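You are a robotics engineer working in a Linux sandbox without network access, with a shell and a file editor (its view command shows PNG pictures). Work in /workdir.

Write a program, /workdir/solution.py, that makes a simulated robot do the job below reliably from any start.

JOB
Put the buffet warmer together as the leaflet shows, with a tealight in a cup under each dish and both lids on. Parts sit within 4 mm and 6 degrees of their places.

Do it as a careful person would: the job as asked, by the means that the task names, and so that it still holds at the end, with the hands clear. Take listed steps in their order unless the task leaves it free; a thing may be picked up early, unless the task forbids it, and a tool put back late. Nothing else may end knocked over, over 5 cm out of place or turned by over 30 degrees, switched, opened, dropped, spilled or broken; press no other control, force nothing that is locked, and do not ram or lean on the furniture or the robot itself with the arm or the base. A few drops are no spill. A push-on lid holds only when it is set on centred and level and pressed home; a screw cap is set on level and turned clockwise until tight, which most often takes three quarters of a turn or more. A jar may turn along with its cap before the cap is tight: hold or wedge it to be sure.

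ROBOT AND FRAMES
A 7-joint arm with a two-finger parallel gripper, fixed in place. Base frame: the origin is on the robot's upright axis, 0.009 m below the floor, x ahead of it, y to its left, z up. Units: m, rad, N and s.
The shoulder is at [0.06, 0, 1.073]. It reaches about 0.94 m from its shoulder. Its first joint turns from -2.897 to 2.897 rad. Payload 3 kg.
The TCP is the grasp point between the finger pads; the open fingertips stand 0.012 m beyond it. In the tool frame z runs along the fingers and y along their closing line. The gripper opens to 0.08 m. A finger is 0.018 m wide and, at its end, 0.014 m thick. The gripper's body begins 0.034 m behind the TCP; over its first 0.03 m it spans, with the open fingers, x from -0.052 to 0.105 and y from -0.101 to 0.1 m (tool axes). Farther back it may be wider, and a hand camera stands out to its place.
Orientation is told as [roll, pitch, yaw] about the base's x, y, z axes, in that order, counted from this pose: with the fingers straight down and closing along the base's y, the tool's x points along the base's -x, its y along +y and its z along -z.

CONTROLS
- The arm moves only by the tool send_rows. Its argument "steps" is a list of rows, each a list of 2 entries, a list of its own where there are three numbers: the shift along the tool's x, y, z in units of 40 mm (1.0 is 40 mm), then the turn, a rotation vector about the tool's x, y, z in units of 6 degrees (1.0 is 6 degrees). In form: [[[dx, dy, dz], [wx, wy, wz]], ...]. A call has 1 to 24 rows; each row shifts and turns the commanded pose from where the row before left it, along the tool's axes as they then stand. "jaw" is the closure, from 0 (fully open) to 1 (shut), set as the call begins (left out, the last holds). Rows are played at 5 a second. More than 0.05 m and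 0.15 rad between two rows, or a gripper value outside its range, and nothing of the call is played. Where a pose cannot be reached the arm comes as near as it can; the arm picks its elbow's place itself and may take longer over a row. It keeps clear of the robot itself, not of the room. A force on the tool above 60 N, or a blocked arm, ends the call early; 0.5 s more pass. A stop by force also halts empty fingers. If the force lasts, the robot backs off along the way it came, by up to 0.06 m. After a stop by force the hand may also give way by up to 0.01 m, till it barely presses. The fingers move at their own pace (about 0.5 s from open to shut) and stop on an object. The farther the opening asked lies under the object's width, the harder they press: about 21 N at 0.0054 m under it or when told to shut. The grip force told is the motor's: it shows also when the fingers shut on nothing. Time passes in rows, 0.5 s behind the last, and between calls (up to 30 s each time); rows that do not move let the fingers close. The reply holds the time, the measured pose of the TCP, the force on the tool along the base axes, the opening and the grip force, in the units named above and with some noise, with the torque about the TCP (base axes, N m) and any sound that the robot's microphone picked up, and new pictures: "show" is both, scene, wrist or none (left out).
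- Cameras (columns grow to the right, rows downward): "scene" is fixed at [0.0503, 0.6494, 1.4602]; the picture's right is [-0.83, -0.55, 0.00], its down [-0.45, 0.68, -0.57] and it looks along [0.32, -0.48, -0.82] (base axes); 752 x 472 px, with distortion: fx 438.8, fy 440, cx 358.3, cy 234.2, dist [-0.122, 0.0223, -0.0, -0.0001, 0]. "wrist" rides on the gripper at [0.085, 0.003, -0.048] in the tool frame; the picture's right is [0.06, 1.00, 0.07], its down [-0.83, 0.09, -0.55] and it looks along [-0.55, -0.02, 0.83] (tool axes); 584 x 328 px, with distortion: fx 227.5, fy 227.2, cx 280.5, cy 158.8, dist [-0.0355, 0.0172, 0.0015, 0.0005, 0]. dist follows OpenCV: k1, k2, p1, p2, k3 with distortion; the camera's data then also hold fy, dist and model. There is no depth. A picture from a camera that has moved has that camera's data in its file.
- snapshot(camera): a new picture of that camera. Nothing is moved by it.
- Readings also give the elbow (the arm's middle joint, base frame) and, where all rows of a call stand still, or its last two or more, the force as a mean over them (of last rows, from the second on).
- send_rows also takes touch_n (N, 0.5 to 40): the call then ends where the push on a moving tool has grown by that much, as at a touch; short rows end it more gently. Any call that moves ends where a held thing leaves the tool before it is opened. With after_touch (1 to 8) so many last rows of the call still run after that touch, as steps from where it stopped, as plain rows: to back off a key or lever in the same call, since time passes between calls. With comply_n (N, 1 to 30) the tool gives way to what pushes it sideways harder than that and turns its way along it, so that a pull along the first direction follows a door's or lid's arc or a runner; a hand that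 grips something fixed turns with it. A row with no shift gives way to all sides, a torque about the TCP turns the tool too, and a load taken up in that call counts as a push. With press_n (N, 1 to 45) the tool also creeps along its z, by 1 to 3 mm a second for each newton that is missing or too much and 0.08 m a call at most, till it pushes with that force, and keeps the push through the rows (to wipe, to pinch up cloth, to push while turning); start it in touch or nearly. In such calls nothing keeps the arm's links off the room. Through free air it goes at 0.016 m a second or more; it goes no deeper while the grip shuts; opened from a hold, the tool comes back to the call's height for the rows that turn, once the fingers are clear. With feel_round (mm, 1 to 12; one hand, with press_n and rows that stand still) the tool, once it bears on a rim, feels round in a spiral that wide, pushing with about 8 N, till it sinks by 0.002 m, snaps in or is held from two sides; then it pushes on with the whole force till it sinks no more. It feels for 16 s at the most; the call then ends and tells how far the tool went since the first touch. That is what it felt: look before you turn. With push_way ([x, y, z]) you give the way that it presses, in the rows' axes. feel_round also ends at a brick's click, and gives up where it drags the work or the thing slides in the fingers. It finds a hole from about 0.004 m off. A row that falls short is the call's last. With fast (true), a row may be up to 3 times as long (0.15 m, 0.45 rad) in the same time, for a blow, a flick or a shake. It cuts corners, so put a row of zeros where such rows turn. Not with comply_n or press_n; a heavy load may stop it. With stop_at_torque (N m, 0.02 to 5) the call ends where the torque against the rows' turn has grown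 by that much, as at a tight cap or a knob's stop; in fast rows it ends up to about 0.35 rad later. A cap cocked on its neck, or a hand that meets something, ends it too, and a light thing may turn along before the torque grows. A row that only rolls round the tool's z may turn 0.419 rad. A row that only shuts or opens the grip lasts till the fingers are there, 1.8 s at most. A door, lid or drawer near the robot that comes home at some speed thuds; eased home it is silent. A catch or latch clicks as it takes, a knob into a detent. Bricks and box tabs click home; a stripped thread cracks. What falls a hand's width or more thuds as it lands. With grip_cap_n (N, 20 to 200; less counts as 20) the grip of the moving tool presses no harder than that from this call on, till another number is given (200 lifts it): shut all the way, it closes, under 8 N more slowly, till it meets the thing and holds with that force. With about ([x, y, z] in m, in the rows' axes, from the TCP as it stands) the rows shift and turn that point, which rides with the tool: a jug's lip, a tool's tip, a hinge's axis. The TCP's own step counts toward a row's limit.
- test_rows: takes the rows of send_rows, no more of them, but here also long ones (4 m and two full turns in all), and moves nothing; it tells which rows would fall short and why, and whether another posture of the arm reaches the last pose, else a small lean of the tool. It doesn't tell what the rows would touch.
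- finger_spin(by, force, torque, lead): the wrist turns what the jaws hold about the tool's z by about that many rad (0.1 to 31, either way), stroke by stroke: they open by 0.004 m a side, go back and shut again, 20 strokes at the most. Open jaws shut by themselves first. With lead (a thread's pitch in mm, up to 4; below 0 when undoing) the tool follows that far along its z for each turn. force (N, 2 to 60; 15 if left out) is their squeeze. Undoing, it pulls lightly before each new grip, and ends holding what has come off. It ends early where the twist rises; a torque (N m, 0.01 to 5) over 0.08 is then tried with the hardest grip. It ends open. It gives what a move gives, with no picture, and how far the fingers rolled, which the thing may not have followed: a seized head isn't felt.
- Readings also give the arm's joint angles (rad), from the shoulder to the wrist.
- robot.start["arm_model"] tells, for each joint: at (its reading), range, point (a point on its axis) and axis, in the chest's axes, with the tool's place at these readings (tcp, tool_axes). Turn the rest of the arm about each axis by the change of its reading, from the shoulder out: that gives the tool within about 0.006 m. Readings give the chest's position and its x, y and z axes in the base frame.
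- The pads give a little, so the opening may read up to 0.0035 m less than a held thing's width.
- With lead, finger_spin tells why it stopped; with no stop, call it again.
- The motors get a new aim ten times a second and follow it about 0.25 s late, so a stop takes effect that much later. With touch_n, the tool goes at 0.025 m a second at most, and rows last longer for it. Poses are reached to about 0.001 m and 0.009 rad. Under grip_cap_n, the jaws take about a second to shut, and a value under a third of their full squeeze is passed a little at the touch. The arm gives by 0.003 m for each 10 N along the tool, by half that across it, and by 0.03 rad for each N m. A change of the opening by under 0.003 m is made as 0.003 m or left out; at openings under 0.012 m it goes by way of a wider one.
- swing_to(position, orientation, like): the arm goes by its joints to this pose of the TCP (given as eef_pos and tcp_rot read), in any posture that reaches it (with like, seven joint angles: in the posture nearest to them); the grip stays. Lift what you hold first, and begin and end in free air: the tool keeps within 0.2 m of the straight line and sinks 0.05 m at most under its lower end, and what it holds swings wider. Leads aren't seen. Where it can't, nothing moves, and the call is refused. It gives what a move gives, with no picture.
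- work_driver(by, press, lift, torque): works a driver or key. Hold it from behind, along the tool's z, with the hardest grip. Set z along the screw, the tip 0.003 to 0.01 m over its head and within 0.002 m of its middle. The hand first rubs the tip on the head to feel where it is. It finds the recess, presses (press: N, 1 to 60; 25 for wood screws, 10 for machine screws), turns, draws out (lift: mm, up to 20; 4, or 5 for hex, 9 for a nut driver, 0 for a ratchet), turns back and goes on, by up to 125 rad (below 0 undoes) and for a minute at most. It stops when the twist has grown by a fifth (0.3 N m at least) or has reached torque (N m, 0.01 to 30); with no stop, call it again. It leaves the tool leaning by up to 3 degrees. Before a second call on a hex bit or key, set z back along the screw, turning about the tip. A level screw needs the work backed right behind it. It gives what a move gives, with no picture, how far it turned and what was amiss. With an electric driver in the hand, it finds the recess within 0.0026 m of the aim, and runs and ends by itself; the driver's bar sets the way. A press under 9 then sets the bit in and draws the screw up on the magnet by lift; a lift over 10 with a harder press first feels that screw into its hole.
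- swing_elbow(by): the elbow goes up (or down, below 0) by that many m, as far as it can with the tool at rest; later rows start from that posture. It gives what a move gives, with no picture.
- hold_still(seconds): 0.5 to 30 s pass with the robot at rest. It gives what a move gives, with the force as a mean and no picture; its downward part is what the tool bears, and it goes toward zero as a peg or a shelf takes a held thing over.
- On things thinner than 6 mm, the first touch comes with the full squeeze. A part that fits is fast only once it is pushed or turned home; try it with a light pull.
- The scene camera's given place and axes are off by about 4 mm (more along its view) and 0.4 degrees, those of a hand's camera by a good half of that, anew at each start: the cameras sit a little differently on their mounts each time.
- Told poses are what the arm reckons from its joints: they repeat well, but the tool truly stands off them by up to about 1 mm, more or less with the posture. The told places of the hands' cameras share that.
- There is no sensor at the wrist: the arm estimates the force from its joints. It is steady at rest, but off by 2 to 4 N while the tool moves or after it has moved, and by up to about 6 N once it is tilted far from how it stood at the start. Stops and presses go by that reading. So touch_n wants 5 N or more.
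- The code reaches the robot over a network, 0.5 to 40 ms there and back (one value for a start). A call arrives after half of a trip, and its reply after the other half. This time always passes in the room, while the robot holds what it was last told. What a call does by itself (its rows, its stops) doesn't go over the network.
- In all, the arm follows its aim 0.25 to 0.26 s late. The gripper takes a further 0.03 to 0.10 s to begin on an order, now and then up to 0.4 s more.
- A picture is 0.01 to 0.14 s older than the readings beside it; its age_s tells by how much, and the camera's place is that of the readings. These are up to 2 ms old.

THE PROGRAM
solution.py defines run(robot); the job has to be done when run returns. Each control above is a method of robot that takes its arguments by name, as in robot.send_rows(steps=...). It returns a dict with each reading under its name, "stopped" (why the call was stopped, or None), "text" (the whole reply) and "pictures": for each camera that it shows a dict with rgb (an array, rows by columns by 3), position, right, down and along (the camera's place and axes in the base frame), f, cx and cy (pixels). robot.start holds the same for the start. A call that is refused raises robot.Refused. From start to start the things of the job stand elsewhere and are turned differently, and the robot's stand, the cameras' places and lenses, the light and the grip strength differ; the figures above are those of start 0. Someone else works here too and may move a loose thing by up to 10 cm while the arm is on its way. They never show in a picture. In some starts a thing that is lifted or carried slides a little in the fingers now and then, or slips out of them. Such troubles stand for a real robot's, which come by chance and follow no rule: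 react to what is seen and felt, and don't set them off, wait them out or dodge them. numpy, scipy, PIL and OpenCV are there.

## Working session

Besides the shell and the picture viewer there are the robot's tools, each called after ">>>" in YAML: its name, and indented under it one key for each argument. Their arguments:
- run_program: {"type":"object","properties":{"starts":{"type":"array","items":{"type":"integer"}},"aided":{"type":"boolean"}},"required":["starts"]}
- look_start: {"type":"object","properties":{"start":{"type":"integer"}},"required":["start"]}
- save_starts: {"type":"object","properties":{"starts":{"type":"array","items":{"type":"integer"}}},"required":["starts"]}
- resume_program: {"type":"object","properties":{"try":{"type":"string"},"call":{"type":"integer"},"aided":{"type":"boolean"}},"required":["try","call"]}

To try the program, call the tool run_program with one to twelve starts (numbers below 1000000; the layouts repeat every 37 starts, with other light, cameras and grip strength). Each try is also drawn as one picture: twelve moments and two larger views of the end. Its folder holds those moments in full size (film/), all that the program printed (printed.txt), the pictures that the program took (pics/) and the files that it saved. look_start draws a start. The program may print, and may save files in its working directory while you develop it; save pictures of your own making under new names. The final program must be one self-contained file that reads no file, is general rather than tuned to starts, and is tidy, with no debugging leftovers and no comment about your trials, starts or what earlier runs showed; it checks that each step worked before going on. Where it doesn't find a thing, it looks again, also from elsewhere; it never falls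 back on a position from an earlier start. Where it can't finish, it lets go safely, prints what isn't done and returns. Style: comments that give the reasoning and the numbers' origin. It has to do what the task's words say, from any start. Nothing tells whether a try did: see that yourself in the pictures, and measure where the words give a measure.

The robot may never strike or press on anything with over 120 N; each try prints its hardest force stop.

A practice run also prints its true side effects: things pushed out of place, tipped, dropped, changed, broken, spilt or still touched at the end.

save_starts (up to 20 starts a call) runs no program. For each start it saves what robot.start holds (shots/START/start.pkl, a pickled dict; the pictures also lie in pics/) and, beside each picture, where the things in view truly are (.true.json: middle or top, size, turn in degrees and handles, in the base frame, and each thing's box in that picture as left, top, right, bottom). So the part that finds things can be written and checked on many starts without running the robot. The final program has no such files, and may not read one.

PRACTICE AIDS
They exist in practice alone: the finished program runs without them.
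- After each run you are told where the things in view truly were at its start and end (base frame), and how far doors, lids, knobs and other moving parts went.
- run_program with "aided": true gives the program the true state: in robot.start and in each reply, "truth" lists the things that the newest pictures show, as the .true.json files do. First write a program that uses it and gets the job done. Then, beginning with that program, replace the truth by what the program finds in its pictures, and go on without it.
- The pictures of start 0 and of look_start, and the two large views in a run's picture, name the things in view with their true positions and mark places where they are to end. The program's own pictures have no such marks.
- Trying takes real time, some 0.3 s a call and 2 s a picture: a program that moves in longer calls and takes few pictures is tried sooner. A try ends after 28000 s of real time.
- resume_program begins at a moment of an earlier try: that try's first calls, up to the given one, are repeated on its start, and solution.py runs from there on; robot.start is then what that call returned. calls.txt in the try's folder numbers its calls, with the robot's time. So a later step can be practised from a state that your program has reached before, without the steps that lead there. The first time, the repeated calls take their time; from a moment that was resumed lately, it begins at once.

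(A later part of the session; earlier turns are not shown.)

>>> run_program:
  starts: [76,77,78,79,80,81,82,83,84,85,86,87]
  aided: true

```text
start 76: the program ran to its end; ended at 753 s after 420 calls; force stops 0; side effects: none; picture: runs/031_start76/film.png
truly, at the start (base frame, m): warmer base middle [0.536, 0.436, 0.76], turned -56.0 degrees; top frame middle [0.413, 0.312, 0.762], turned -51.0 degrees; side panel middle [0.682, 0.221, 0.809], turned 170.0 degrees; burner cup middle [0.59, 0.196, 0.763], turned -26.0 degrees; tealight middle [0.76, 0.099, 0.759], turned -172.0 degrees; small steel dish middle [0.223, 0.703, 0.78], turned 134.0 degrees; small steel lid middle [0.072, 0.612, 0.771], turned -169.0 degrees; side panel middle [0.711, 0.261, 0.809], turned 145.0 degrees; burner cup middle [0.632, 0.098, 0.763], turned 26.0 degrees; tealight middle [0.64, 0.183, 0.767], turned 40.0 degrees; small steel dish middle [0.335, 0.582, 0.78], turned -156.0 degrees; small steel lid middle [0.197, 0.47, 0.771], turned 127.0 degrees; slotted board middle [0.653, 0.18, 0.759], turned -35.0 degrees
truly, at the end (base frame, m): warmer base middle [0.536, 0.436, 0.76], turned -56.0 degrees; top frame middle [0.536, 0.437, 0.867], turned -57.0 degrees; side panel middle [0.603, 0.335, 0.81], turned -146.0 degrees; small steel dish middle [0.504, 0.485, 0.834], turned 123.0 degrees; small steel lid middle [0.567, 0.39, 0.869], turned 124.0 degrees; side panel middle [0.47, 0.536, 0.81], turned -146.0 degrees; small steel dish middle [0.566, 0.39, 0.834], turned 124.0 degrees; small steel lid middle [0.505, 0.484, 0.869], turned 123.0 degrees; serving board middle [0.222, 0.582, 0.751], turned -48.0 degrees; buffet warmer leaflet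 middle [0.73, 0.578, 0.88], turned -53.0 degrees
417 The buffet warmer is complete.
420 c -1,-1,z17 -0,-0,z17|t 1,1,z25 -1,-1,z25|p 1,-1,z64 1,1,z64|f -1,1,z121|d -2,1,z88 -1,-1,z88|l -1,-0,z123 -1,1,z123

start 77: the program ran to its end; ended at 938 s after 542 calls; force stops 0; side effects: none; picture: runs/031_start77/film.png
truly, at the start (base frame, m): warmer base middle [0.526, 0.47, 0.754], turned -67.0 degrees; top frame middle [0.399, 0.34, 0.756], turned -57.0 degrees; side panel middle [0.678, 0.23, 0.803], turned 152.0 degrees; burner cup middle [0.516, 0.196, 0.757], turned -142.0 degrees; tealight middle [0.575, 0.224, 0.761], turned 144.0 degrees; small steel dish middle [0.233, 0.768, 0.774], turned 52.0 degrees; small steel lid middle [0.125, 0.668, 0.766], turned -169.0 degrees; side panel middle [0.706, 0.269, 0.803], turned 129.0 degrees; burner cup middle [0.641, 0.059, 0.749], turned -51.0 degrees; tealight middle [0.765, 0.16, 0.753], turned -16.0 degrees; small steel dish middle [0.35, 0.685, 0.774], turned 140.0 degrees; small steel lid middle [0.236, 0.583, 0.766], turned 144.0 degrees; slotted board middle [0.628, 0.206, 0.753], turned -51.0 degrees
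truly, at the end (base frame, m): warmer base middle [0.525, 0.471, 0.754], turned -67.0 degrees; top frame middle [0.525, 0.471, 0.863], turned -67.0 degrees; side panel middle [0.572, 0.359, 0.804], turned -157.0 degrees; small steel dish middle [0.547, 0.42, 0.829], turned -67.0 degrees; small steel lid middle [0.503, 0.524, 0.864], turned 113.0 degrees; side panel middle [0.477, 0.582, 0.804], turned -157.0 degrees; small steel dish middle [0.503, 0.523, 0.829], turned 113.0 degrees; small steel lid middle [0.548, 0.42, 0.864], turned 113.0 degrees; serving board middle [0.236, 0.676, 0.745], turned -42.0 degrees; buffet warmer leaflet middle [0.8, 0.58, 0.874], turned -56.0 degrees
539 The buffet warmer is complete.
542 c 1,0,z17 2,1,z17|t 1,0,z25 1,2,z25|p -0,-0,z63 1,-1,z63|f 0,0,z122|d -1,0,z88 0,0,z88|l -1,0,z123 -1,1,z123

start 78: the program ran to its end; ended at 1070 s after 599 calls; force stops 0; side effects: none; picture: runs/031_start78/film.png
truly, at the start (base frame, m): warmer base middle [0.556, 0.573, 0.754], turned -49.0 degrees; top frame middle [0.428, 0.445, 0.755], turned -57.0 degrees; side panel middle [0.711, 0.361, 0.801], turned 129.0 degrees; burner cup middle [0.826, 0.278, 0.748], turned 6.0 degrees; tealight middle [0.666, 0.362, 0.76], turned 150.0 degrees; small steel dish middle [0.153, 0.737, 0.773], turned 169.0 degrees; small steel lid middle [0.263, 0.632, 0.765], turned 140.0 degrees; side panel middle [0.749, 0.392, 0.801], turned 129.0 degrees; burner cup middle [0.584, 0.305, 0.756], turned 98.0 degrees; tealight middle [0.712, 0.188, 0.752], turned 72.0 degrees; small steel dish middle [0.283, 0.815, 0.773], turned 51.0 degrees; small steel lid middle [0.384, 0.722, 0.765], turned -51.0 degrees; serving board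 middle [0.289, 0.73, 0.744], turned -51.0 degrees
truly, at the end (base frame, m): warmer base middle [0.555, 0.573, 0.754], turned -49.0 degrees; top frame middle [0.554, 0.574, 0.86], turned -49.0 degrees; side panel middle [0.476, 0.663, 0.802], turned -139.0 degrees; small steel dish middle [0.516, 0.617, 0.826], turned 131.0 degrees; small steel lid middle [0.517, 0.617, 0.861], turned 130.0 degrees; side panel middle [0.634, 0.483, 0.802], turned -139.0 degrees; small steel dish middle [0.591, 0.533, 0.826], turned -49.0 degrees; small steel lid middle [0.591, 0.532, 0.861], turned -49.0 degrees; serving board middle [0.289, 0.73, 0.744], turned -51.0 degrees; buffet warmer leaflet middle [0.756, 0.747, 0.873], turned -66.0 degrees
68 Setback: the part slipped out of the fingers.
344 Setback: the frame does not go into its seat.
596 The buffet warmer is complete.
599 c -1,1,z17 -0,-0,z17|t 1,-0,z26 -1,1,z26|p -0,-1,z63 0,1,z63|f -1,-0,z123|d -3,-1,z88 -2,1,z88|l -2,0,z124 -1,0,z124

start 79: the program ran to its end; ended at 875 s after 482 calls; force stops 0; side effects: none; picture: runs/031_start79/film.png
truly, at the start (base frame, m): warmer base middle [0.521, 0.58, 0.758], turned -46.0 degrees; top frame middle [0.378, 0.45, 0.759], turned -44.0 degrees; side panel middle [0.676, 0.352, 0.804], turned -22.0 degrees; burner cup middle [0.521, 0.319, 0.76], turned -116.0 degrees; tealight middle [0.761, 0.269, 0.756], turned 79.0 degrees; small steel dish middle [0.239, 0.646, 0.776], turned 112.0 degrees; small steel lid middle [0.247, 0.843, 0.768], turned -74.0 degrees; side panel middle [0.712, 0.382, 0.804], turned 129.0 degrees; burner cup middle [0.597, 0.252, 0.76], turned 116.0 degrees; tealight middle [0.66, 0.255, 0.764], turned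 32.0 degrees; small steel dish middle [0.353, 0.723, 0.776], turned -149.0 degrees; small steel lid middle [0.129, 0.756, 0.768], turned -60.0 degrees; slotted board middle [0.639, 0.322, 0.756], turned -51.0 degrees
truly, at the end (base frame, m): warmer base middle [0.521, 0.58, 0.758], turned -46.0 degrees; top frame middle [0.521, 0.579, 0.86], turned -46.0 degrees; side panel middle [0.601, 0.497, 0.805], turned 44.0 degrees; burner cup middle [0.559, 0.542, 0.761], turned -100.0 degrees; small steel dish middle [0.484, 0.618, 0.828], turned 134.0 degrees; small steel lid middle [0.559, 0.541, 0.861], turned -46.0 degrees; side panel middle [0.442, 0.663, 0.805], turned -136.0 degrees; burner cup middle [0.484, 0.618, 0.761], turned -171.0 degrees; small steel dish middle [0.558, 0.54, 0.828], turned 134.0 degrees; small steel lid middle [0.485, 0.618, 0.861], turned -46.0 degrees; serving board middle [0.242, 0.752, 0.749], turned -51.0 degrees; buffet warmer leaflet middle [0.74, 0.62, 0.878], turned -49.0 degrees
244 Setback: the frame has been moved.
479 The buffet warmer is complete.
482 c -0,1,z17 1,-0,z17|t -1,0,z24 1,-1,z24|p 0,-0,z64 0,1,z64|f 1,-1,z122|d 1,-0,z88 1,-1,z88|l 1,0,z123 1,1,z123

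start 80: the program ran to its end; ended at 937 s after 474 calls; force stops 0; side effects: none; picture: runs/031_start80/film.png
truly, at the start (base frame, m): warmer base middle [0.49, 0.44, 0.755], turned -41.0 degrees; top frame middle [0.346, 0.361, 0.757], turned -40.0 degrees; side panel middle [0.614, 0.217, 0.801], turned 114.0 degrees; burner cup middle [0.492, 0.199, 0.757], turned 36.0 degrees; tealight middle [0.547, 0.185, 0.761], turned -113.0 degrees; small steel dish middle [0.275, 0.826, 0.772], turned 139.0 degrees; small steel lid middle [0.084, 0.649, 0.765], turned 87.0 degrees; side panel middle [0.674, 0.243, 0.801], turned 124.0 degrees; burner cup middle [0.649, 0.099, 0.75], turned 47.0 degrees; tealight middle [0.718, 0.139, 0.754], turned 166.0 degrees; small steel dish middle [0.317, 0.661, 0.774], turned 68.0 degrees; small steel lid middle [0.173, 0.539, 0.765], turned 125.0 degrees; slotted board middle [0.589, 0.2, 0.754], turned -56.0 degrees
truly, at the end (base frame, m): warmer base middle [0.49, 0.44, 0.755], turned -41.0 degrees; top frame middle [0.491, 0.44, 0.858], turned -41.0 degrees; side panel middle [0.577, 0.364, 0.802], turned -131.0 degrees; burner cup middle [0.531, 0.404, 0.758], turned 48.0 degrees; small steel dish middle [0.45, 0.475, 0.825], turned 139.0 degrees; small steel lid middle [0.531, 0.406, 0.859], turned -40.0 degrees; side panel middle [0.404, 0.516, 0.802], turned -131.0 degrees; burner cup middle [0.449, 0.476, 0.758], turned 98.0 degrees; small steel dish middle [0.53, 0.405, 0.825], turned -41.0 degrees; small steel lid middle [0.45, 0.475, 0.859], turned 140.0 degrees; slotted board middle [0.589, 0.2, 0.754], turned -56.0 degrees; buffet warmer leaflet middle [0.714, 0.642, 0.875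], turned -53.0 degrees
33 Setback: the cup has been moved.
427 Setback: the lid does not yet sit right.
471 The buffet warmer is complete.
474 c 1,-0,z17 -1,0,z17|t 1,-0,z25 -1,-1,z25|p 0,-0,z64 0,1,z64|f 1,1,z123|d 1,0,z88 -1,-0,z88|l -0,1,z124 1,0,z124

start 81: the program ran to its end; ended at 1357 s after 554 calls; force stops 0; side effects: none; picture: runs/031_start81/film.png
truly, at the start (base frame, m): warmer base middle [0.617, 0.385, 0.761], turned -50.0 degrees; top frame middle [0.475, 0.269, 0.763], turned -50.0 degrees; side panel middle [0.769, 0.179, 0.807], turned -88.0 degrees; burner cup middle [0.643, 0.147, 0.764], turned 81.0 degrees; tealight middle [0.705, 0.189, 0.767], turned -43.0 degrees; small steel dish middle [0.421, 0.707, 0.78], turned 37.0 degrees; small steel lid middle [0.484, 0.577, 0.772], turned 104.0 degrees; side panel middle [0.805, 0.233, 0.807], turned 134.0 degrees; burner cup middle [0.728, 0.09, 0.764], turned 8.0 degrees; tealight middle [0.805, 0.048, 0.76], turned 160.0 degrees; small steel dish middle [0.279, 0.635, 0.78], turned -98.0 degrees; small steel lid middle [0.364, 0.497, 0.772], turned 147.0 degrees; serving board middle [0.389, 0.593, 0.752], turned -48.0 degrees
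truly, at the end (base frame, m): top frame middle [0.475, 0.269, 0.763], turned -50.0 degrees; small steel dish middle [0.421, 0.707, 0.78], turned 37.0 degrees; small steel dish middle [0.279, 0.635, 0.78], turned -98.0 degrees
250 Setback: the part slipped out of the fingers.
293 Setback: the panel cannot be made out.
326 Setback: a panel has not been found.
364 Setback: a panel is not where it should be.
399 Setback: a panel has not been found.
434 Setback: a panel has not been found.
469 Setback: a panel has not been found.
504 Setback: a panel has not been found.
516 Setback: row 10 steps farther than a row can; nothing moved.
519 Setback: row 15 steps farther than a row can; nothing moved.
521 Setback: row 18 steps farther than a row can; nothing moved.
524 Setback: the hand's aim is out of reach.
526 Setback: row 7 steps farther than a row can; nothing moved.
528 Setback: row 7 steps farther than a row can; nothing moved.
531 Setback: the hand's aim is out of reach.
533 Setback: row 7 steps farther than a row can; nothing moved.
535 Setback: row 3 steps farther than a row can; nothing moved.
537 Setback: row 6 steps farther than a row can; nothing moved.
539 Setback: row 7 steps farther than a row can; nothing moved.
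542 Setback: the hand's aim is out of reach.
542 Stopped, because there were too many setbacks. Not done: 1 x panel, 1 x frame, 2 x dish, 2 x lid.
545 c 0,0,z17 -0,1,z17|t 0,0,z25 1,0,z25|p -0,1,z63 -3,-1,z72t10|f -2,-183,z15|d -319,57,z33 -355,-98,z33|l -179,22,z25 -195,-122,z25

start 82: the program ran to its end; ended at 779 s after 444 calls; force stops 0; side effects: none; picture: runs/031_start82/film.png
truly, at the start (base frame, m): warmer base middle [0.453, 0.59, 0.75], turned -33.0 degrees; top frame middle [0.331, 0.457, 0.751], turned -49.0 degrees; side panel middle [0.603, 0.409, 0.795], turned 142.0 degrees; burner cup middle [0.648, 0.22, 0.745], turned -99.0 degrees; tealight middle [0.515, 0.304, 0.756], turned -153.0 degrees; small steel dish middle [0.177, 0.805, 0.769], turned -127.0 degrees; small steel lid middle [0.283, 0.666, 0.761], turned -65.0 degrees; side panel middle [0.623, 0.457, 0.795], turned 147.0 degrees; burner cup middle [0.729, 0.334, 0.745], turned -117.0 degrees; tealight middle [0.588, 0.286, 0.756], turned -156.0 degrees; small steel dish middle [0.043, 0.723, 0.769], turned 83.0 degrees; small steel lid middle [0.146, 0.622, 0.761], turned -58.0 degrees; slotted board middle [0.568, 0.363, 0.749], turned -34.0 degrees
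truly, at the end (base frame, m): warmer base middle [0.453, 0.59, 0.75], turned -33.0 degrees; top frame middle [0.453, 0.59, 0.851], turned -33.0 degrees; side panel middle [0.548, 0.528, 0.796], turned -123.0 degrees; burner cup middle [0.409, 0.619, 0.753], turned -79.0 degrees; tealight middle [0.409, 0.619, 0.761], turned -124.0 degrees; small steel dish middle [0.498, 0.561, 0.819], turned 147.0 degrees; small steel lid middle [0.498, 0.56, 0.852], turned -32.0 degrees; side panel middle [0.359, 0.653, 0.796], turned -123.0 degrees; burner cup middle [0.498, 0.561, 0.753], turned -27.0 degrees; tealight middle [0.498, 0.561, 0.761], turned -133.0 degrees; small steel dish middle [0.41, 0.618, 0.819], turned -33.0 degrees; small steel lid middle [0.41, 0.619, 0.852], turned -33.0 degrees; slotted board middle [0.568, 0.363, 0.749], turned -34.0 degrees; buffet warmer leaflet middle [0.685, 0.743, 0.87], turned -46.0 degrees
441 The buffet warmer is complete.
444 c 0,0,z16 1,0,z16|t 0,0,z25 1,0,z25|p 1,-0,z63 -0,2,z63t1|f 0,0,z122|d 1,0,z88 1,0,z88|l 1,-1,z123 1,1,z123

start 83: the program ran to its end; ended at 1077 s after 595 calls; force stops 0; side effects: none; picture: runs/031_start83/film.png
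truly, at the start (base frame, m): warmer base middle [0.567, 0.477, 0.75], turned -49.0 degrees; top frame middle [0.435, 0.37, 0.752], turned 124.0 degrees; side panel middle [0.724, 0.281, 0.798], turned 133.0 degrees; burner cup middle [0.577, 0.235, 0.752], turned 41.0 degrees; tealight middle [0.682, 0.085, 0.749], turned 30.0 degrees; small steel dish middle [0.236, 0.55, 0.769], turned 71.0 degrees; small steel lid middle [0.145, 0.682, 0.761], turned -171.0 degrees; side panel middle [0.748, 0.314, 0.798], turned 133.0 degrees; burner cup middle [0.661, 0.16, 0.752], turned 144.0 degrees; tealight middle [0.634, 0.267, 0.756], turned 79.0 degrees; small steel dish middle [0.364, 0.65, 0.769], turned -21.0 degrees; small steel lid middle [0.267, 0.769, 0.761], turned 103.0 degrees; slotted board middle [0.677, 0.248, 0.749], turned -47.0 degrees
truly, at the end (base frame, m): warmer base middle [0.567, 0.478, 0.75], turned -50.0 degrees; top frame middle [0.567, 0.477, 0.855], turned 130.0 degrees; side panel middle [0.643, 0.388, 0.798], turned -140.0 degrees; small steel dish middle [0.531, 0.519, 0.822], turned -50.0 degrees; small steel lid middle [0.602, 0.435, 0.857], turned 130.0 degrees; side panel middle [0.49, 0.568, 0.798], turned -140.0 degrees; small steel dish middle [0.603, 0.434, 0.822], turned -50.0 degrees; small steel lid middle [0.531, 0.521, 0.857], turned 130.0 degrees; serving board middle [0.274, 0.66, 0.741], turned -57.0 degrees
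363 Setback: the part slipped out of the fingers.
393 Setback: the part slipped out of the fingers.
470 Setback: the lid does not yet sit right.
514 Setback: the lid has been moved.
592 The buffet warmer is complete.
595 c -1,0,z17 -0,-1,z17|t -0,-0,z25 1,-1,z25|p -0,0,z63 -0,-1,z63|f 1,-1,z122|d 1,-1,z88 2,-1,z88|l 0,-1,z124 -1,0,z124

start 84: the program ran to its end; ended at 827 s after 464 calls; force stops 0; side effects: none; picture: runs/031_start84/film.png
truly, at the start (base frame, m): warmer base middle [0.581, 0.348, 0.751], turned -58.0 degrees; top frame middle [0.445, 0.261, 0.753], turned -52.0 degrees; side panel middle [0.688, 0.115, 0.797], turned 143.0 degrees; burner cup middle [0.824, 0.048, 0.746], turned 18.0 degrees; tealight middle [0.579, 0.072, 0.757], turned -75.0 degrees; small steel dish middle [0.415, 0.686, 0.77], turned 14.0 degrees; small steel lid middle [0.254, 0.483, 0.762], turned -13.0 degrees; side panel middle [0.751, 0.156, 0.797], turned -28.0 degrees; burner cup middle [0.62, 0.133, 0.754], turned -51.0 degrees; tealight middle [0.683, 0.076, 0.757], turned -169.0 degrees; small steel dish middle [0.243, 0.625, 0.77], turned 48.0 degrees; small steel lid middle [0.413, 0.519, 0.762], turned 167.0 degrees; serving board middle [0.313, 0.569, 0.743], turned -71.0 degrees; slotted board middle [0.681, 0.095, 0.75], turned -49.0 degrees
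truly, at the end (base frame, m): warmer base middle [0.581, 0.348, 0.751], turned -58.0 degrees; top frame middle [0.582, 0.348, 0.852], turned -58.0 degrees; side panel middle [0.521, 0.444, 0.798], turned -148.0 degrees; burner cup middle [0.61, 0.303, 0.755], turned 46.0 degrees; tealight middle [0.552, 0.393, 0.762], turned -47.0 degrees; small steel dish middle [0.61, 0.303, 0.821], turned -58.0 degrees; small steel lid middle [0.61, 0.304, 0.853], turned -58.0 degrees; side panel middle [0.641, 0.252, 0.798], turned 32.0 degrees; burner cup middle [0.552, 0.393, 0.755], turned -87.0 degrees; tealight middle [0.611, 0.303, 0.762], turned -23.0 degrees; small steel dish middle [0.553, 0.392, 0.821], turned -58.0 degrees; small steel lid middle [0.553, 0.392, 0.853], turned 122.0 degrees; serving board middle [0.313, 0.569, 0.743], turned -71.0 degrees; buffet warmer leaflet middle [0.753, 0.546, 0.871], turned -48.0 degrees
33 Setback: the cup has been moved.
461 The buffet warmer is complete.
464 c 1,1,z17 -1,-1,z17|t -1,-1,z25 1,2,z25|p 0,-0,z64 -0,0,z64|f 1,1,z122|d 1,1,z88 1,-0,z88|l -0,1,z123 1,-0,z123

start 85: the program ran to its end; ended at 818 s after 460 calls; force stops 0; side effects: none; picture: runs/031_start85/film.png
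truly, at the start (base frame, m): warmer base middle [0.455, 0.475, 0.755], turned -44.0 degrees; top frame middle [0.326, 0.357, 0.756], turned 146.0 degrees; side panel middle [0.616, 0.298, 0.803], turned 138.0 degrees; burner cup middle [0.481, 0.235, 0.757], turned -78.0 degrees; tealight middle [0.588, 0.268, 0.761], turned -121.0 degrees; small steel dish middle [0.109, 0.715, 0.775], turned -135.0 degrees; small steel lid middle [0.12, 0.514, 0.766], turned -49.0 degrees; side panel middle [0.656, 0.347, 0.803], turned -36.0 degrees; burner cup middle [0.721, 0.229, 0.749], turned -170.0 degrees; tealight middle [0.61, 0.135, 0.753], turned -21.0 degrees; small steel dish middle [-0.011, 0.633, 0.775], turned 103.0 degrees; small steel lid middle [0.244, 0.642, 0.766], turned 142.0 degrees; slotted board middle [0.583, 0.262, 0.753], turned -42.0 degrees
truly, at the end (base frame, m): warmer base middle [0.455, 0.475, 0.755], turned -44.0 degrees; top frame middle [0.455, 0.475, 0.862], turned 136.0 degrees; side panel middle [0.369, 0.56, 0.804], turned -134.0 degrees; burner cup middle [0.415, 0.515, 0.758], turned -68.0 degrees; small steel dish middle [0.494, 0.436, 0.828], turned 136.0 degrees; small steel lid middle [0.416, 0.515, 0.863], turned -45.0 degrees; side panel middle [0.541, 0.391, 0.804], turned 46.0 degrees; burner cup middle [0.495, 0.436, 0.758], turned 83.0 degrees; small steel dish middle [0.416, 0.514, 0.828], turned 136.0 degrees; small steel lid middle [0.493, 0.437, 0.863], turned 136.0 degrees; serving board middle [0.14, 0.622, 0.746], turned -40.0 degrees; buffet warmer leaflet middle [0.58, 0.743, 0.874], turned -24.0 degrees; slotted board middle [0.582, 0.261, 0.753], turned -42.0 degrees
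77 Setback: the part slipped out of the fingers.
457 The buffet warmer is complete.
460 c -0,1,z16 -0,-0,z16|t -0,-0,z24 -1,0,z24|p -1,1,z63 -0,-1,z63|f 0,0,z122|d -1,-1,z87 1,1,z87|l 0,2,z123 -2,-1,z123

start 86: the program ran to its end; ended at 820 s after 457 calls; force stops 0; side effects: none; picture: runs/031_start86/film.png
truly, at the start (base frame, m): warmer base middle [0.555, 0.519, 0.763], turned -55.0 degrees; top frame middle [0.421, 0.387, 0.764], turned -57.0 degrees; side panel middle [0.703, 0.296, 0.811], turned 130.0 degrees; burner cup middle [0.545, 0.253, 0.765], turned -169.0 degrees; tealight middle [0.636, 0.278, 0.769], turned 104.0 degrees; small steel dish middle [0.373, 0.708, 0.782], turned 43.0 degrees; small steel lid middle [0.154, 0.667, 0.774], turned 25.0 degrees; side panel middle [0.716, 0.337, 0.811], turned 118.0 degrees; burner cup middle [0.691, 0.123, 0.757], turned 167.0 degrees; tealight middle [0.609, 0.179, 0.769], turned 154.0 degrees; small steel dish middle [0.283, 0.59, 0.782], turned 138.0 degrees; small steel lid middle [0.247, 0.776, 0.774], turned 140.0 degrees; serving board middle [0.268, 0.693, 0.753], turned -35.0 degrees
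truly, at the end (base frame, m): warmer base middle [0.555, 0.519, 0.763], turned -55.0 degrees; top frame middle [0.555, 0.519, 0.87], turned -55.0 degrees; side panel middle [0.487, 0.618, 0.812], turned -145.0 degrees; small steel dish middle [0.588, 0.473, 0.836], turned -55.0 degrees; small steel lid middle [0.588, 0.473, 0.872], turned -55.0 degrees; side panel middle [0.625, 0.42, 0.812], turned -145.0 degrees; small steel dish middle [0.521, 0.566, 0.836], turned 125.0 degrees; small steel lid middle [0.521, 0.565, 0.872], turned 126.0 degrees; serving board middle [0.268, 0.693, 0.753], turned -35.0 degrees; buffet warmer leaflet middle [0.753, 0.626, 0.882], turned -46.0 degrees
344 Setback: the part slipped out of the fingers.
406 Setback: the part slipped out of the fingers.
454 The buffet warmer is complete.
457 c 1,0,z17 1,-0,z17|t 2,-0,z25 0,0,z25|p 1,1,z64 1,1,z64|f 0,0,z122|d 0,1,z88 -2,-1,z88|l 0,1,z124 -1,-1,z124

start 87: the program ran to its end; ended at 896 s after 469 calls; force stops 0; side effects: none; picture: runs/031_start87/film.png
truly, at the start (base frame, m): warmer base middle [0.551, 0.543, 0.754], turned -44.0 degrees; top frame middle [0.427, 0.441, 0.755], turned -47.0 degrees; side panel middle [0.691, 0.3, 0.8], turned -93.0 degrees; burner cup middle [0.552, 0.263, 0.756], turned 122.0 degrees; tealight middle [0.604, 0.207, 0.76], turned 16.0 degrees; small steel dish middle [0.29, 0.811, 0.772], turned 131.0 degrees; small steel lid middle [0.185, 0.719, 0.764], turned -139.0 degrees; side panel middle [0.746, 0.323, 0.8], turned 122.0 degrees; burner cup middle [0.686, 0.139, 0.748], turned -96.0 degrees; tealight middle [0.651, 0.293, 0.76], turned -3.0 degrees; small steel dish middle [0.385, 0.717, 0.772], turned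 -170.0 degrees; small steel lid middle [0.274, 0.631, 0.764], turned -46.0 degrees; slotted board middle [0.649, 0.278, 0.752], turned -62.0 degrees
truly, at the end (base frame, m): warmer base middle [0.551, 0.543, 0.754], turned -44.0 degrees; top frame middle [0.55, 0.542, 0.855], turned -44.0 degrees; side panel middle [0.632, 0.463, 0.801], turned -134.0 degrees; burner cup middle [0.512, 0.58, 0.757], turned -157.0 degrees; tealight middle [0.589, 0.505, 0.764], turned 45.0 degrees; small steel dish middle [0.511, 0.579, 0.824], turned 136.0 degrees; small steel lid middle [0.588, 0.503, 0.857], turned 135.0 degrees; side panel middle [0.468, 0.622, 0.801], turned -134.0 degrees; burner cup middle [0.589, 0.505, 0.757], turned -87.0 degrees; tealight middle [0.512, 0.578, 0.764], turned 68.0 degrees; small steel dish middle [0.588, 0.503, 0.824], turned 136.0 degrees; small steel lid middle [0.512, 0.579, 0.857], turned -43.0 degrees; serving board middle [0.29, 0.727, 0.745], turned -52.0 degrees; buffet warmer leaflet middle [0.769, 0.678, 0.874], turned -57.0 degrees
33 Setback: the cup has been moved.
229 Setback: the part slipped out of the fingers.
466 The buffet warmer is complete.
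469 c -0,-0,z17 0,-1,z17|t 0,-1,z24 1,-2,z24|p -1,-1,z64 0,-1,z64|f -0,-1,z121|d -0,-2,z88 1,-3,z88|l 1,-3,z123 0,-1,z123
```

```bash
cd /workdir; ls runs | tail -15; ls dev; wc -l dev/src/*; cat runs/031_start81/notes.txt | head -120
```

```text
028_start75
029_start74
030_start45
031_start76
031_start77
031_start78
031_start79
031_start80
031_start81
031_start82
031_start83
031_start84
031_start85
031_start86
031_start87
build.sh
crops.py
dims.py
ev.py
explib.py
faces.pkl
h_all.py
h_layby.py
h_light.py
h_one.py
h_panel.py
h_regrip.py
hist.py
lib.py
mkresume.py
montage.py
ref.pkl
show.py
slides.py
src
sub.py
t1.py
t10.py
t10b.py
t11.py
t12.py
t13.py
t14.py
t15.py
t16.py
t17.py
t18.py
t19.py
t2.py
t20.py
t21.py
t22.py
t23.py
t24.py
t25.py
t26.py
t27.py
t28.py
t29.py
t3.py
t30.py
t31.py
t32.py
t33.py
t34.py
t35.py
t36.py
t37.py
t4.py
t5.py
t6.py
t7.py
t8.py
t9.py
v1.py
v2.py
v3.py
vis.py
x_common.py
x_fresh.py
x_hold.py
x_log.py
x_man.py
x_resume.py
x_survey.py
   97 dev/src/00_head.py
  303 dev/src/10_shapes.py
  291 dev/src/20_vision.py
   88 dev/src/30_search.py
  185 dev/src/40_arm.py
  277 dev/src/50_plan.py
  316 dev/src/60_scene.py
  409 dev/src/70_job.py
 1966 total
 24 survey [0.3, -1.0, 3.2, -0.8, 3.0, 3.7] scale 0.9370 table 0.7494 []
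 29 track cup 2 0.89 [0.0, 0.0, -0.0] err [0.4, -0.1, 0.3] tilt 0.2/0
 29 PICK cup cost 0.00 [0.0, 0.0, 14.3] lean [0. 0. 0.] q [ 0.25  0.65  0.    1.99 -0.    0.51 -0.26] ('base', 0)
 33 track cup 1 0.94 [-0.2, 0.1, 0.0] err [0.2, -0.0, 0.3] tilt 0.2/0
 36   held 0.0435 65.7 [ 0.534  0.675 -0.276  1.979  0.333  0.538 -0.487]
 38   in hand cup [0.2, 0.1, -0.0] [-0.1 -0.2  0. ] foot [0.1, 0.1, -0.0] 0.0432 err [-0.2, 0.3, 1.2] tilt 0.1/0 before err [0.0, 0.3, 1.1] tilt 0.1/0
 42   in hand cup [-0.1, 0.1, -0.1] [-0.  -0.1 -0. ] foot [-0.1, 0.1, -0.1] 0.0432 err [0.1, -0.2, 1.0] tilt 0.2/0 before err [0.1, -0.3, 0.9] tilt 0.2/0
 42 track base 1 0.82 [-0.4, -0.4, 0.3] err [0.1, 0.5, 0.9] tilt 0.1/0
 47   down True [-0.1, -0.1, -0.7] [-0.2  0.5  1.6]
 56 track cup 2 0.89 [-0.0, 0.0, -0.0] err [0.1, -0.2, 0.0] tilt 0.7/0
 56   seat cup [-0.3, -0.3, -0.1] tilt 0.7 yaw 60.3
 62 track cup 2 0.81 [0.0, 0.0, 0.0] err [0.4, 0.4, -0.2] tilt 0.3/0
 62 PICK cup cost 0.27 [0.0, 0.0, 14.3] lean [0. 0. 0.] q [ 0.13  0.81  0.    1.68 -0.    0.65  0.11] ('base', 0)
 66 track cup 1 0.91 [0.1, 0.1, 0.0] err [0.5, 0.5, -0.2] tilt 0.3/0
 74   held 0.0435 65.8 [ 0.468  0.859 -0.372  1.66   0.452  0.703 -0.164]
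 76   in hand cup [0.7, 0.2, -0.2] [ 0.2 -0.1  0. ] foot [0.6, 0.2, -0.2] 0.0435 err [0.7, -0.0, 1.0] tilt 0.6/0 before err [1.3, -0.2, 0.8] tilt 0.6/0
 80   in hand cup [-0.1, -0.2, -0.2] [0.3 0.2 0. ] foot [-0.1, -0.2, -0.2] 0.0435 err [0.3, 0.1, 1.0] tilt 0.3/1 before err [0.1, 0.2, 0.8] tilt 0.1/1
 80 track base 1 0.91 [-0.3, 0.3, 0.0] err [-0.1, 0.5, 0.9] tilt 0.1/0
 87   down True [0.4, 0.3, -0.2] [ 0.  -0.5  1. ]
 96 track cup 2 0.88 [-0.0, -0.0, 0.0] err [0.2, 0.1, -0.2] tilt 0.9/0
 96   seat cup [0.2, -0.5, -0.2] tilt 0.9 yaw -90.0
102 track panel 2 0.84 [-0.0, 2.0, -0.6] err [0.9, 3.2, 0.0] tilt 0.2/0
102 track tealight 2 0.87 [-0.0, -0.0, 0.0] err [0.4, 0.4, -0.1] tilt 0.6/0
102 PICK tealight cost 0.01 [0.0, 0.0, 21.4] lean [0. 0. 0.] q [ 0.07  1.04  0.    1.23 -0.    0.88  0.28] ('cup', 0)
106 track tealight 1 0.84 [0.1, 0.0, 0.0] err [0.4, 0.4, -0.1] tilt 0.6/0
114   held 0.0343 19.7 [ 0.351  1.096 -0.424  1.216  0.476  0.934  0.056]
116   in hand tealight [1.0, 0.2, -0.7] [ 0.  -0.5  0. ] foot [0.8, 0.2, -0.7] 0.0343 err [0.1, 0.3, 0.7] tilt 0.1/0 before err [0.9, -0.1, -0.1] tilt 0.4/0
120   in hand tealight [0.5, -0.1, -0.2] [-0.  -1.3  0. ] foot [0.1, -0.1, -0.2] 0.0343 err [-0.6, 0.3, 1.6] tilt 1.2/0 before err [-0.4, 0.5, 1.4] tilt 0.1/0
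120 track cup 1 0.95 [-0.6, -0.2, 0.0] err [-0.5, -0.0, 0.0] tilt 0.0/0
125   down True [-0.2, -0.5, -0.8] [-0.7  0.5 -0.9]
134 track tealight 2 0.98 [0.1, -0.0, 0.0] err [0.7, 0.4, 1.0] tilt 1.6/0
134   seat tealight [0.3, -0.9, 0.6] tilt 1.6 yaw 0.8
140 track panel 2 0.89 [-1.0, -2.5, 1.1] err [0.2, 0.6, 1.1] tilt 0.2/0
140 track tealight 2 0.93 [-0.0, 0.0, 0.1] err [1.0, -0.2, 0.7] tilt 1.0/0
140 PICK tealight cost 0.09 [0.0, 0.0, 21.4] lean [0. 0. 0.] q [0.28 0.79 0.   1.7  0.02 0.64 0.23] ('cup', 0)
144 track tealight 1 0.91 [-0.1, 0.2, -0.0] err [0.8, 0.0, 0.7] tilt 1.0/0
152   held 0.0343 19.2 [ 0.613  0.834 -0.365  1.679  0.436  0.7   -0.012]
154   in hand tealight [0.4, 0.2, -1.0] [ 0.1  1.2 -0. ] foot [0.9, 0.2, -1.0] 0.0343 err [-0.5, -0.1, 0.8] tilt 0.8/0 before err [0.2, -0.3, -0.2] tilt 1.0/0
158   in hand tealight [0.4, -0.0, 5.1] [ 0.  -1.8 -0. ] foot [-0.3, -0.0, 5.2] 0.0343 err [-0.1, -0.1, 1.1] tilt 2.0/1 before err [-0.2, -0.1, 6.2] tilt 0.2/1
158 track cup 1 0.94 [-0.3, -0.2, 0.0] err [-0.5, -0.2, -0.0] tilt 0.0/0
164   down True [0.4, 0.3, 0.7] [-0.4  1.5  1.1]
173 track tealight 2 0.98 [0.1, 0.0, -0.0] err [0.5, 0.3, 0.4] tilt 0.9/0
173   seat tealight [0.3, 0.1, 0.1] tilt 0.9 yaw 31.7
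179 track panel 2 0.73 [0.0, -0.0, -0.0] err [0.6, 0.4, 0.4] tilt 0.0/0
179 PICK panel cost 0.21 [0.0, 0.0, 76.7] lean [0. 0. 0.] q [ 0.25  0.86  0.    1.39  0.    0.89 -1.35] ('base', 0)
183 track panel 1 0.53 [0.0, 0.0, 0.0] err [0.6, 0.4, 0.4] tilt 0.0/0
186   held 0.0027 65.8 [ 0.377  0.867 -0.171  1.389  0.166  0.899 -1.436]
188   in hand panel [0.1, 0.0, -0.2] [-0.1 -0.1  0. ] foot [-0.1, 0.1, -0.2] 0.0027 err [-0.0, 0.4, 0.6] tilt 0.2/0 before err [-0.0, 0.4, 0.4] tilt 0.0/0
192   in hand panel [0.4, -0.1, -0.1] [ 0.1 -0.1  0. ] foot [0.3, -0.3, -0.1] 0.0027 err [-0.4, -0.1, 0.2] tilt 0.3/0 before err [-0.3, 0.3, 0.1] tilt 0.1/0
192 track base 1 0.89 [0.1, 0.1, 0.1] err [0.3, 0.3, 0.7] tilt 0.1/0
194   down True [0.3, -0.1, -0.1] [-0.9  0.6  0.4]
203 track panel 2 0.92 [0.0, -0.0, -0.0] err [-0.0, -0.2, 0.3] tilt 2.3/2
203   seat panel [-0.1, -1.9, -0.1] tilt 2.3 yaw -0.0
208 track panel 2 0.81 [0.0, -0.1, -0.3] err [-0.1, -0.2, 0.0] tilt 2.4/2
208 PICK panel cost 0.08 [0.0, 0.0, 76.7] lean [0. 0. 0.] q [ 0.79  0.69  0.    1.7  -0.06  0.76  0.13] ('base', 0)
212 track panel 1 0.92 [0.4, 0.2, 0.0] err [0.3, -0.0, 0.0] tilt 2.4/2
215   held 0.0027 66.7 [ 0.995  0.71  -0.236  1.688  0.161  0.766 -0.007]
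229 track panel 2 0.94 [-0.3, -0.6, -1.1] err [0.6, -0.2, 0.3] tilt 0.1/0
234 track panel 2 0.85 [-0.0, -0.0, -0.0] err [-0.1, 0.1, 0.2] tilt 0.2/0
234 PICK panel cost 0.08 [0.0, 0.0, 76.7] lean [0. 0. 0.] q [ 0.3   1.07  0.    1.   -0.    1.07  1.1 ] ('base', 0)
238 track panel 1 0.82 [-0.1, -0.1, 0.0] err [-0.1, 0.0, 0.2] tilt 0.2/0
246   held 0.0027 66.5 [ 0.555  1.122 -0.456  0.993  0.452  1.115  0.923]
248   in hand panel [0.4, 0.2, -0.2] [-0.1 -0.1  0. ] foot [0.3, 0.3, -0.2] 0.0027 err [-0.5, 0.7, 0.5] tilt 0.3/0 before err [-0.4, 0.3, 0.3] tilt 0.3/0
250    send_rows stopped in row 17: the held thing left the tool; the commanded pose is [0.6989, 0.2946, 0.8776] [0.3, -0.6, -1.5] 0.0
250 Setback: the part slipped out of the fingers.
252 STOCK
260 track panel 4 0.18 [0.0, 0.0, 0.0] err [-31.5, 15.4, 83.7] tilt 0.3/78
260 stock: missing [] [('panel', 'err [1.0, 0.3, 0.3] tilt 77.1/78')] 6s
265 track panel 2 0.80 [0.0, 0.0, 0.0] err [0.7, 0.1, 1.1] tilt 77.7/78
265 PICK panel cost 1.99 [31.9, 9.4, 102.0] lean [ 0. 60. -0.] q [ 0.49  0.79  0.    1.67 -0.49  0.69  1.74] ('base', 0)
269 track panel 1 0.71 [1.7, 1.3, -0.0] err [1.5, 0.6, 1.1] tilt 77.7/78
272   held 0.0194 65.7 [ 1.089  0.946 -0.668  1.688  0.374  0.642  1.194]
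274   in hand panel [-0.2, -0.1, 1.3] [-0.2 -0.5  0. ] foot [-0.7, 0.1, 0.5] 0.0194 err [2.2, 0.5, 0.3] tilt 78.1/78 before err [1.6, 1.0, 0.9] tilt 77.6/78
277   in hand panel [-0.3, -0.0, 0.3] [-0.1  0.3  0. ] foot [0.0, 0.1, 0.7] 0.0194 err [1.6, 0.7, -2.1] tilt 0.3/2 before err [1.8, 0.4, -1.8] tilt 0.0/2
277 track base 1 0.81 [0.5, -0.6, 0.0] err [0.6, -0.4, 0.6] tilt 0.1/0
284    send_rows stopped in row 10: the force on the tool changed by as much as was ask [0.6745, 0.2675, 0.8735] [-1.2, -0.1, 1.5] 0.0194
285   down True [-0.6, -0.3, 11.6] [-1.1 -0.5  0.2]
293 track panel 2 0.53 [0.0, 0.0, 0.0] err [3.6, -1.5, -7.8] tilt 0.0/10
293 track panel 2 0.53 [0.0, 0.0, 0.0] err [3.6, -1.5, -7.8] tilt 0.0/10
293 Setback: the panel cannot be made out.
295 STOCK
303 track panel 4 0.50 [0.0, 0.0, 0.0] err [3.6, -1.5, -7.8] tilt 0.0/10
326 stock: missing ['panel'] [] 108s
326 Setback: a panel has not been found.
328 STOCK
359 stock: missing [] [('panel', 'err [266.4, -531.5, -11.4] tilt 6.7/10')] 95s
364 track panel 2 0.06 [0.0, 0.0, 0.0] err [266.4, -531.5, -11.4] tilt 6.7/10
364 Setback: a panel is not where it should be.
366 STOCK
399 stock: missing ['panel'] [] 96s
399 Setback: a panel has not been found.
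401 STOCK
434 stock: missing ['panel'] [] 98s
434 Setback: a panel has not been found.
436 STOCK
469 stock: missing ['panel'] [] 99s
469 Setback: a panel has not been found.
471 STOCK
504 stock: missing ['panel'] [] 95s
504 Setback: a panel has not been found.
506 STOCK
515 stock: missing [] [('panel', 'err [445.1, -728.9, 13.8] tilt 16.7/10')] 70s
516 Setback: row 10 steps farther than a row can; nothing moved.
518 STOCK
519 Setback: row 15 steps farther than a row can; nothing moved.
521 STOCK
521 Setback: row 18 steps farther than a row can; nothing moved.
523 STOCK
524 Setback: the hand's aim is out of reach.
526 STOCK
526 Setback: row 7 steps farther than a row can; nothing moved.
528 STOCK
528 Setback: row 7 steps farther than a row can; nothing moved.
530 STOCK
531 Setback: the hand's aim is out of reach.
533 STOCK
533 Setback: row 7 steps farther than a row can; nothing moved.
535 STOCK
535 Setback: row 3 steps farther than a row can; nothing moved.
537 STOCK
```

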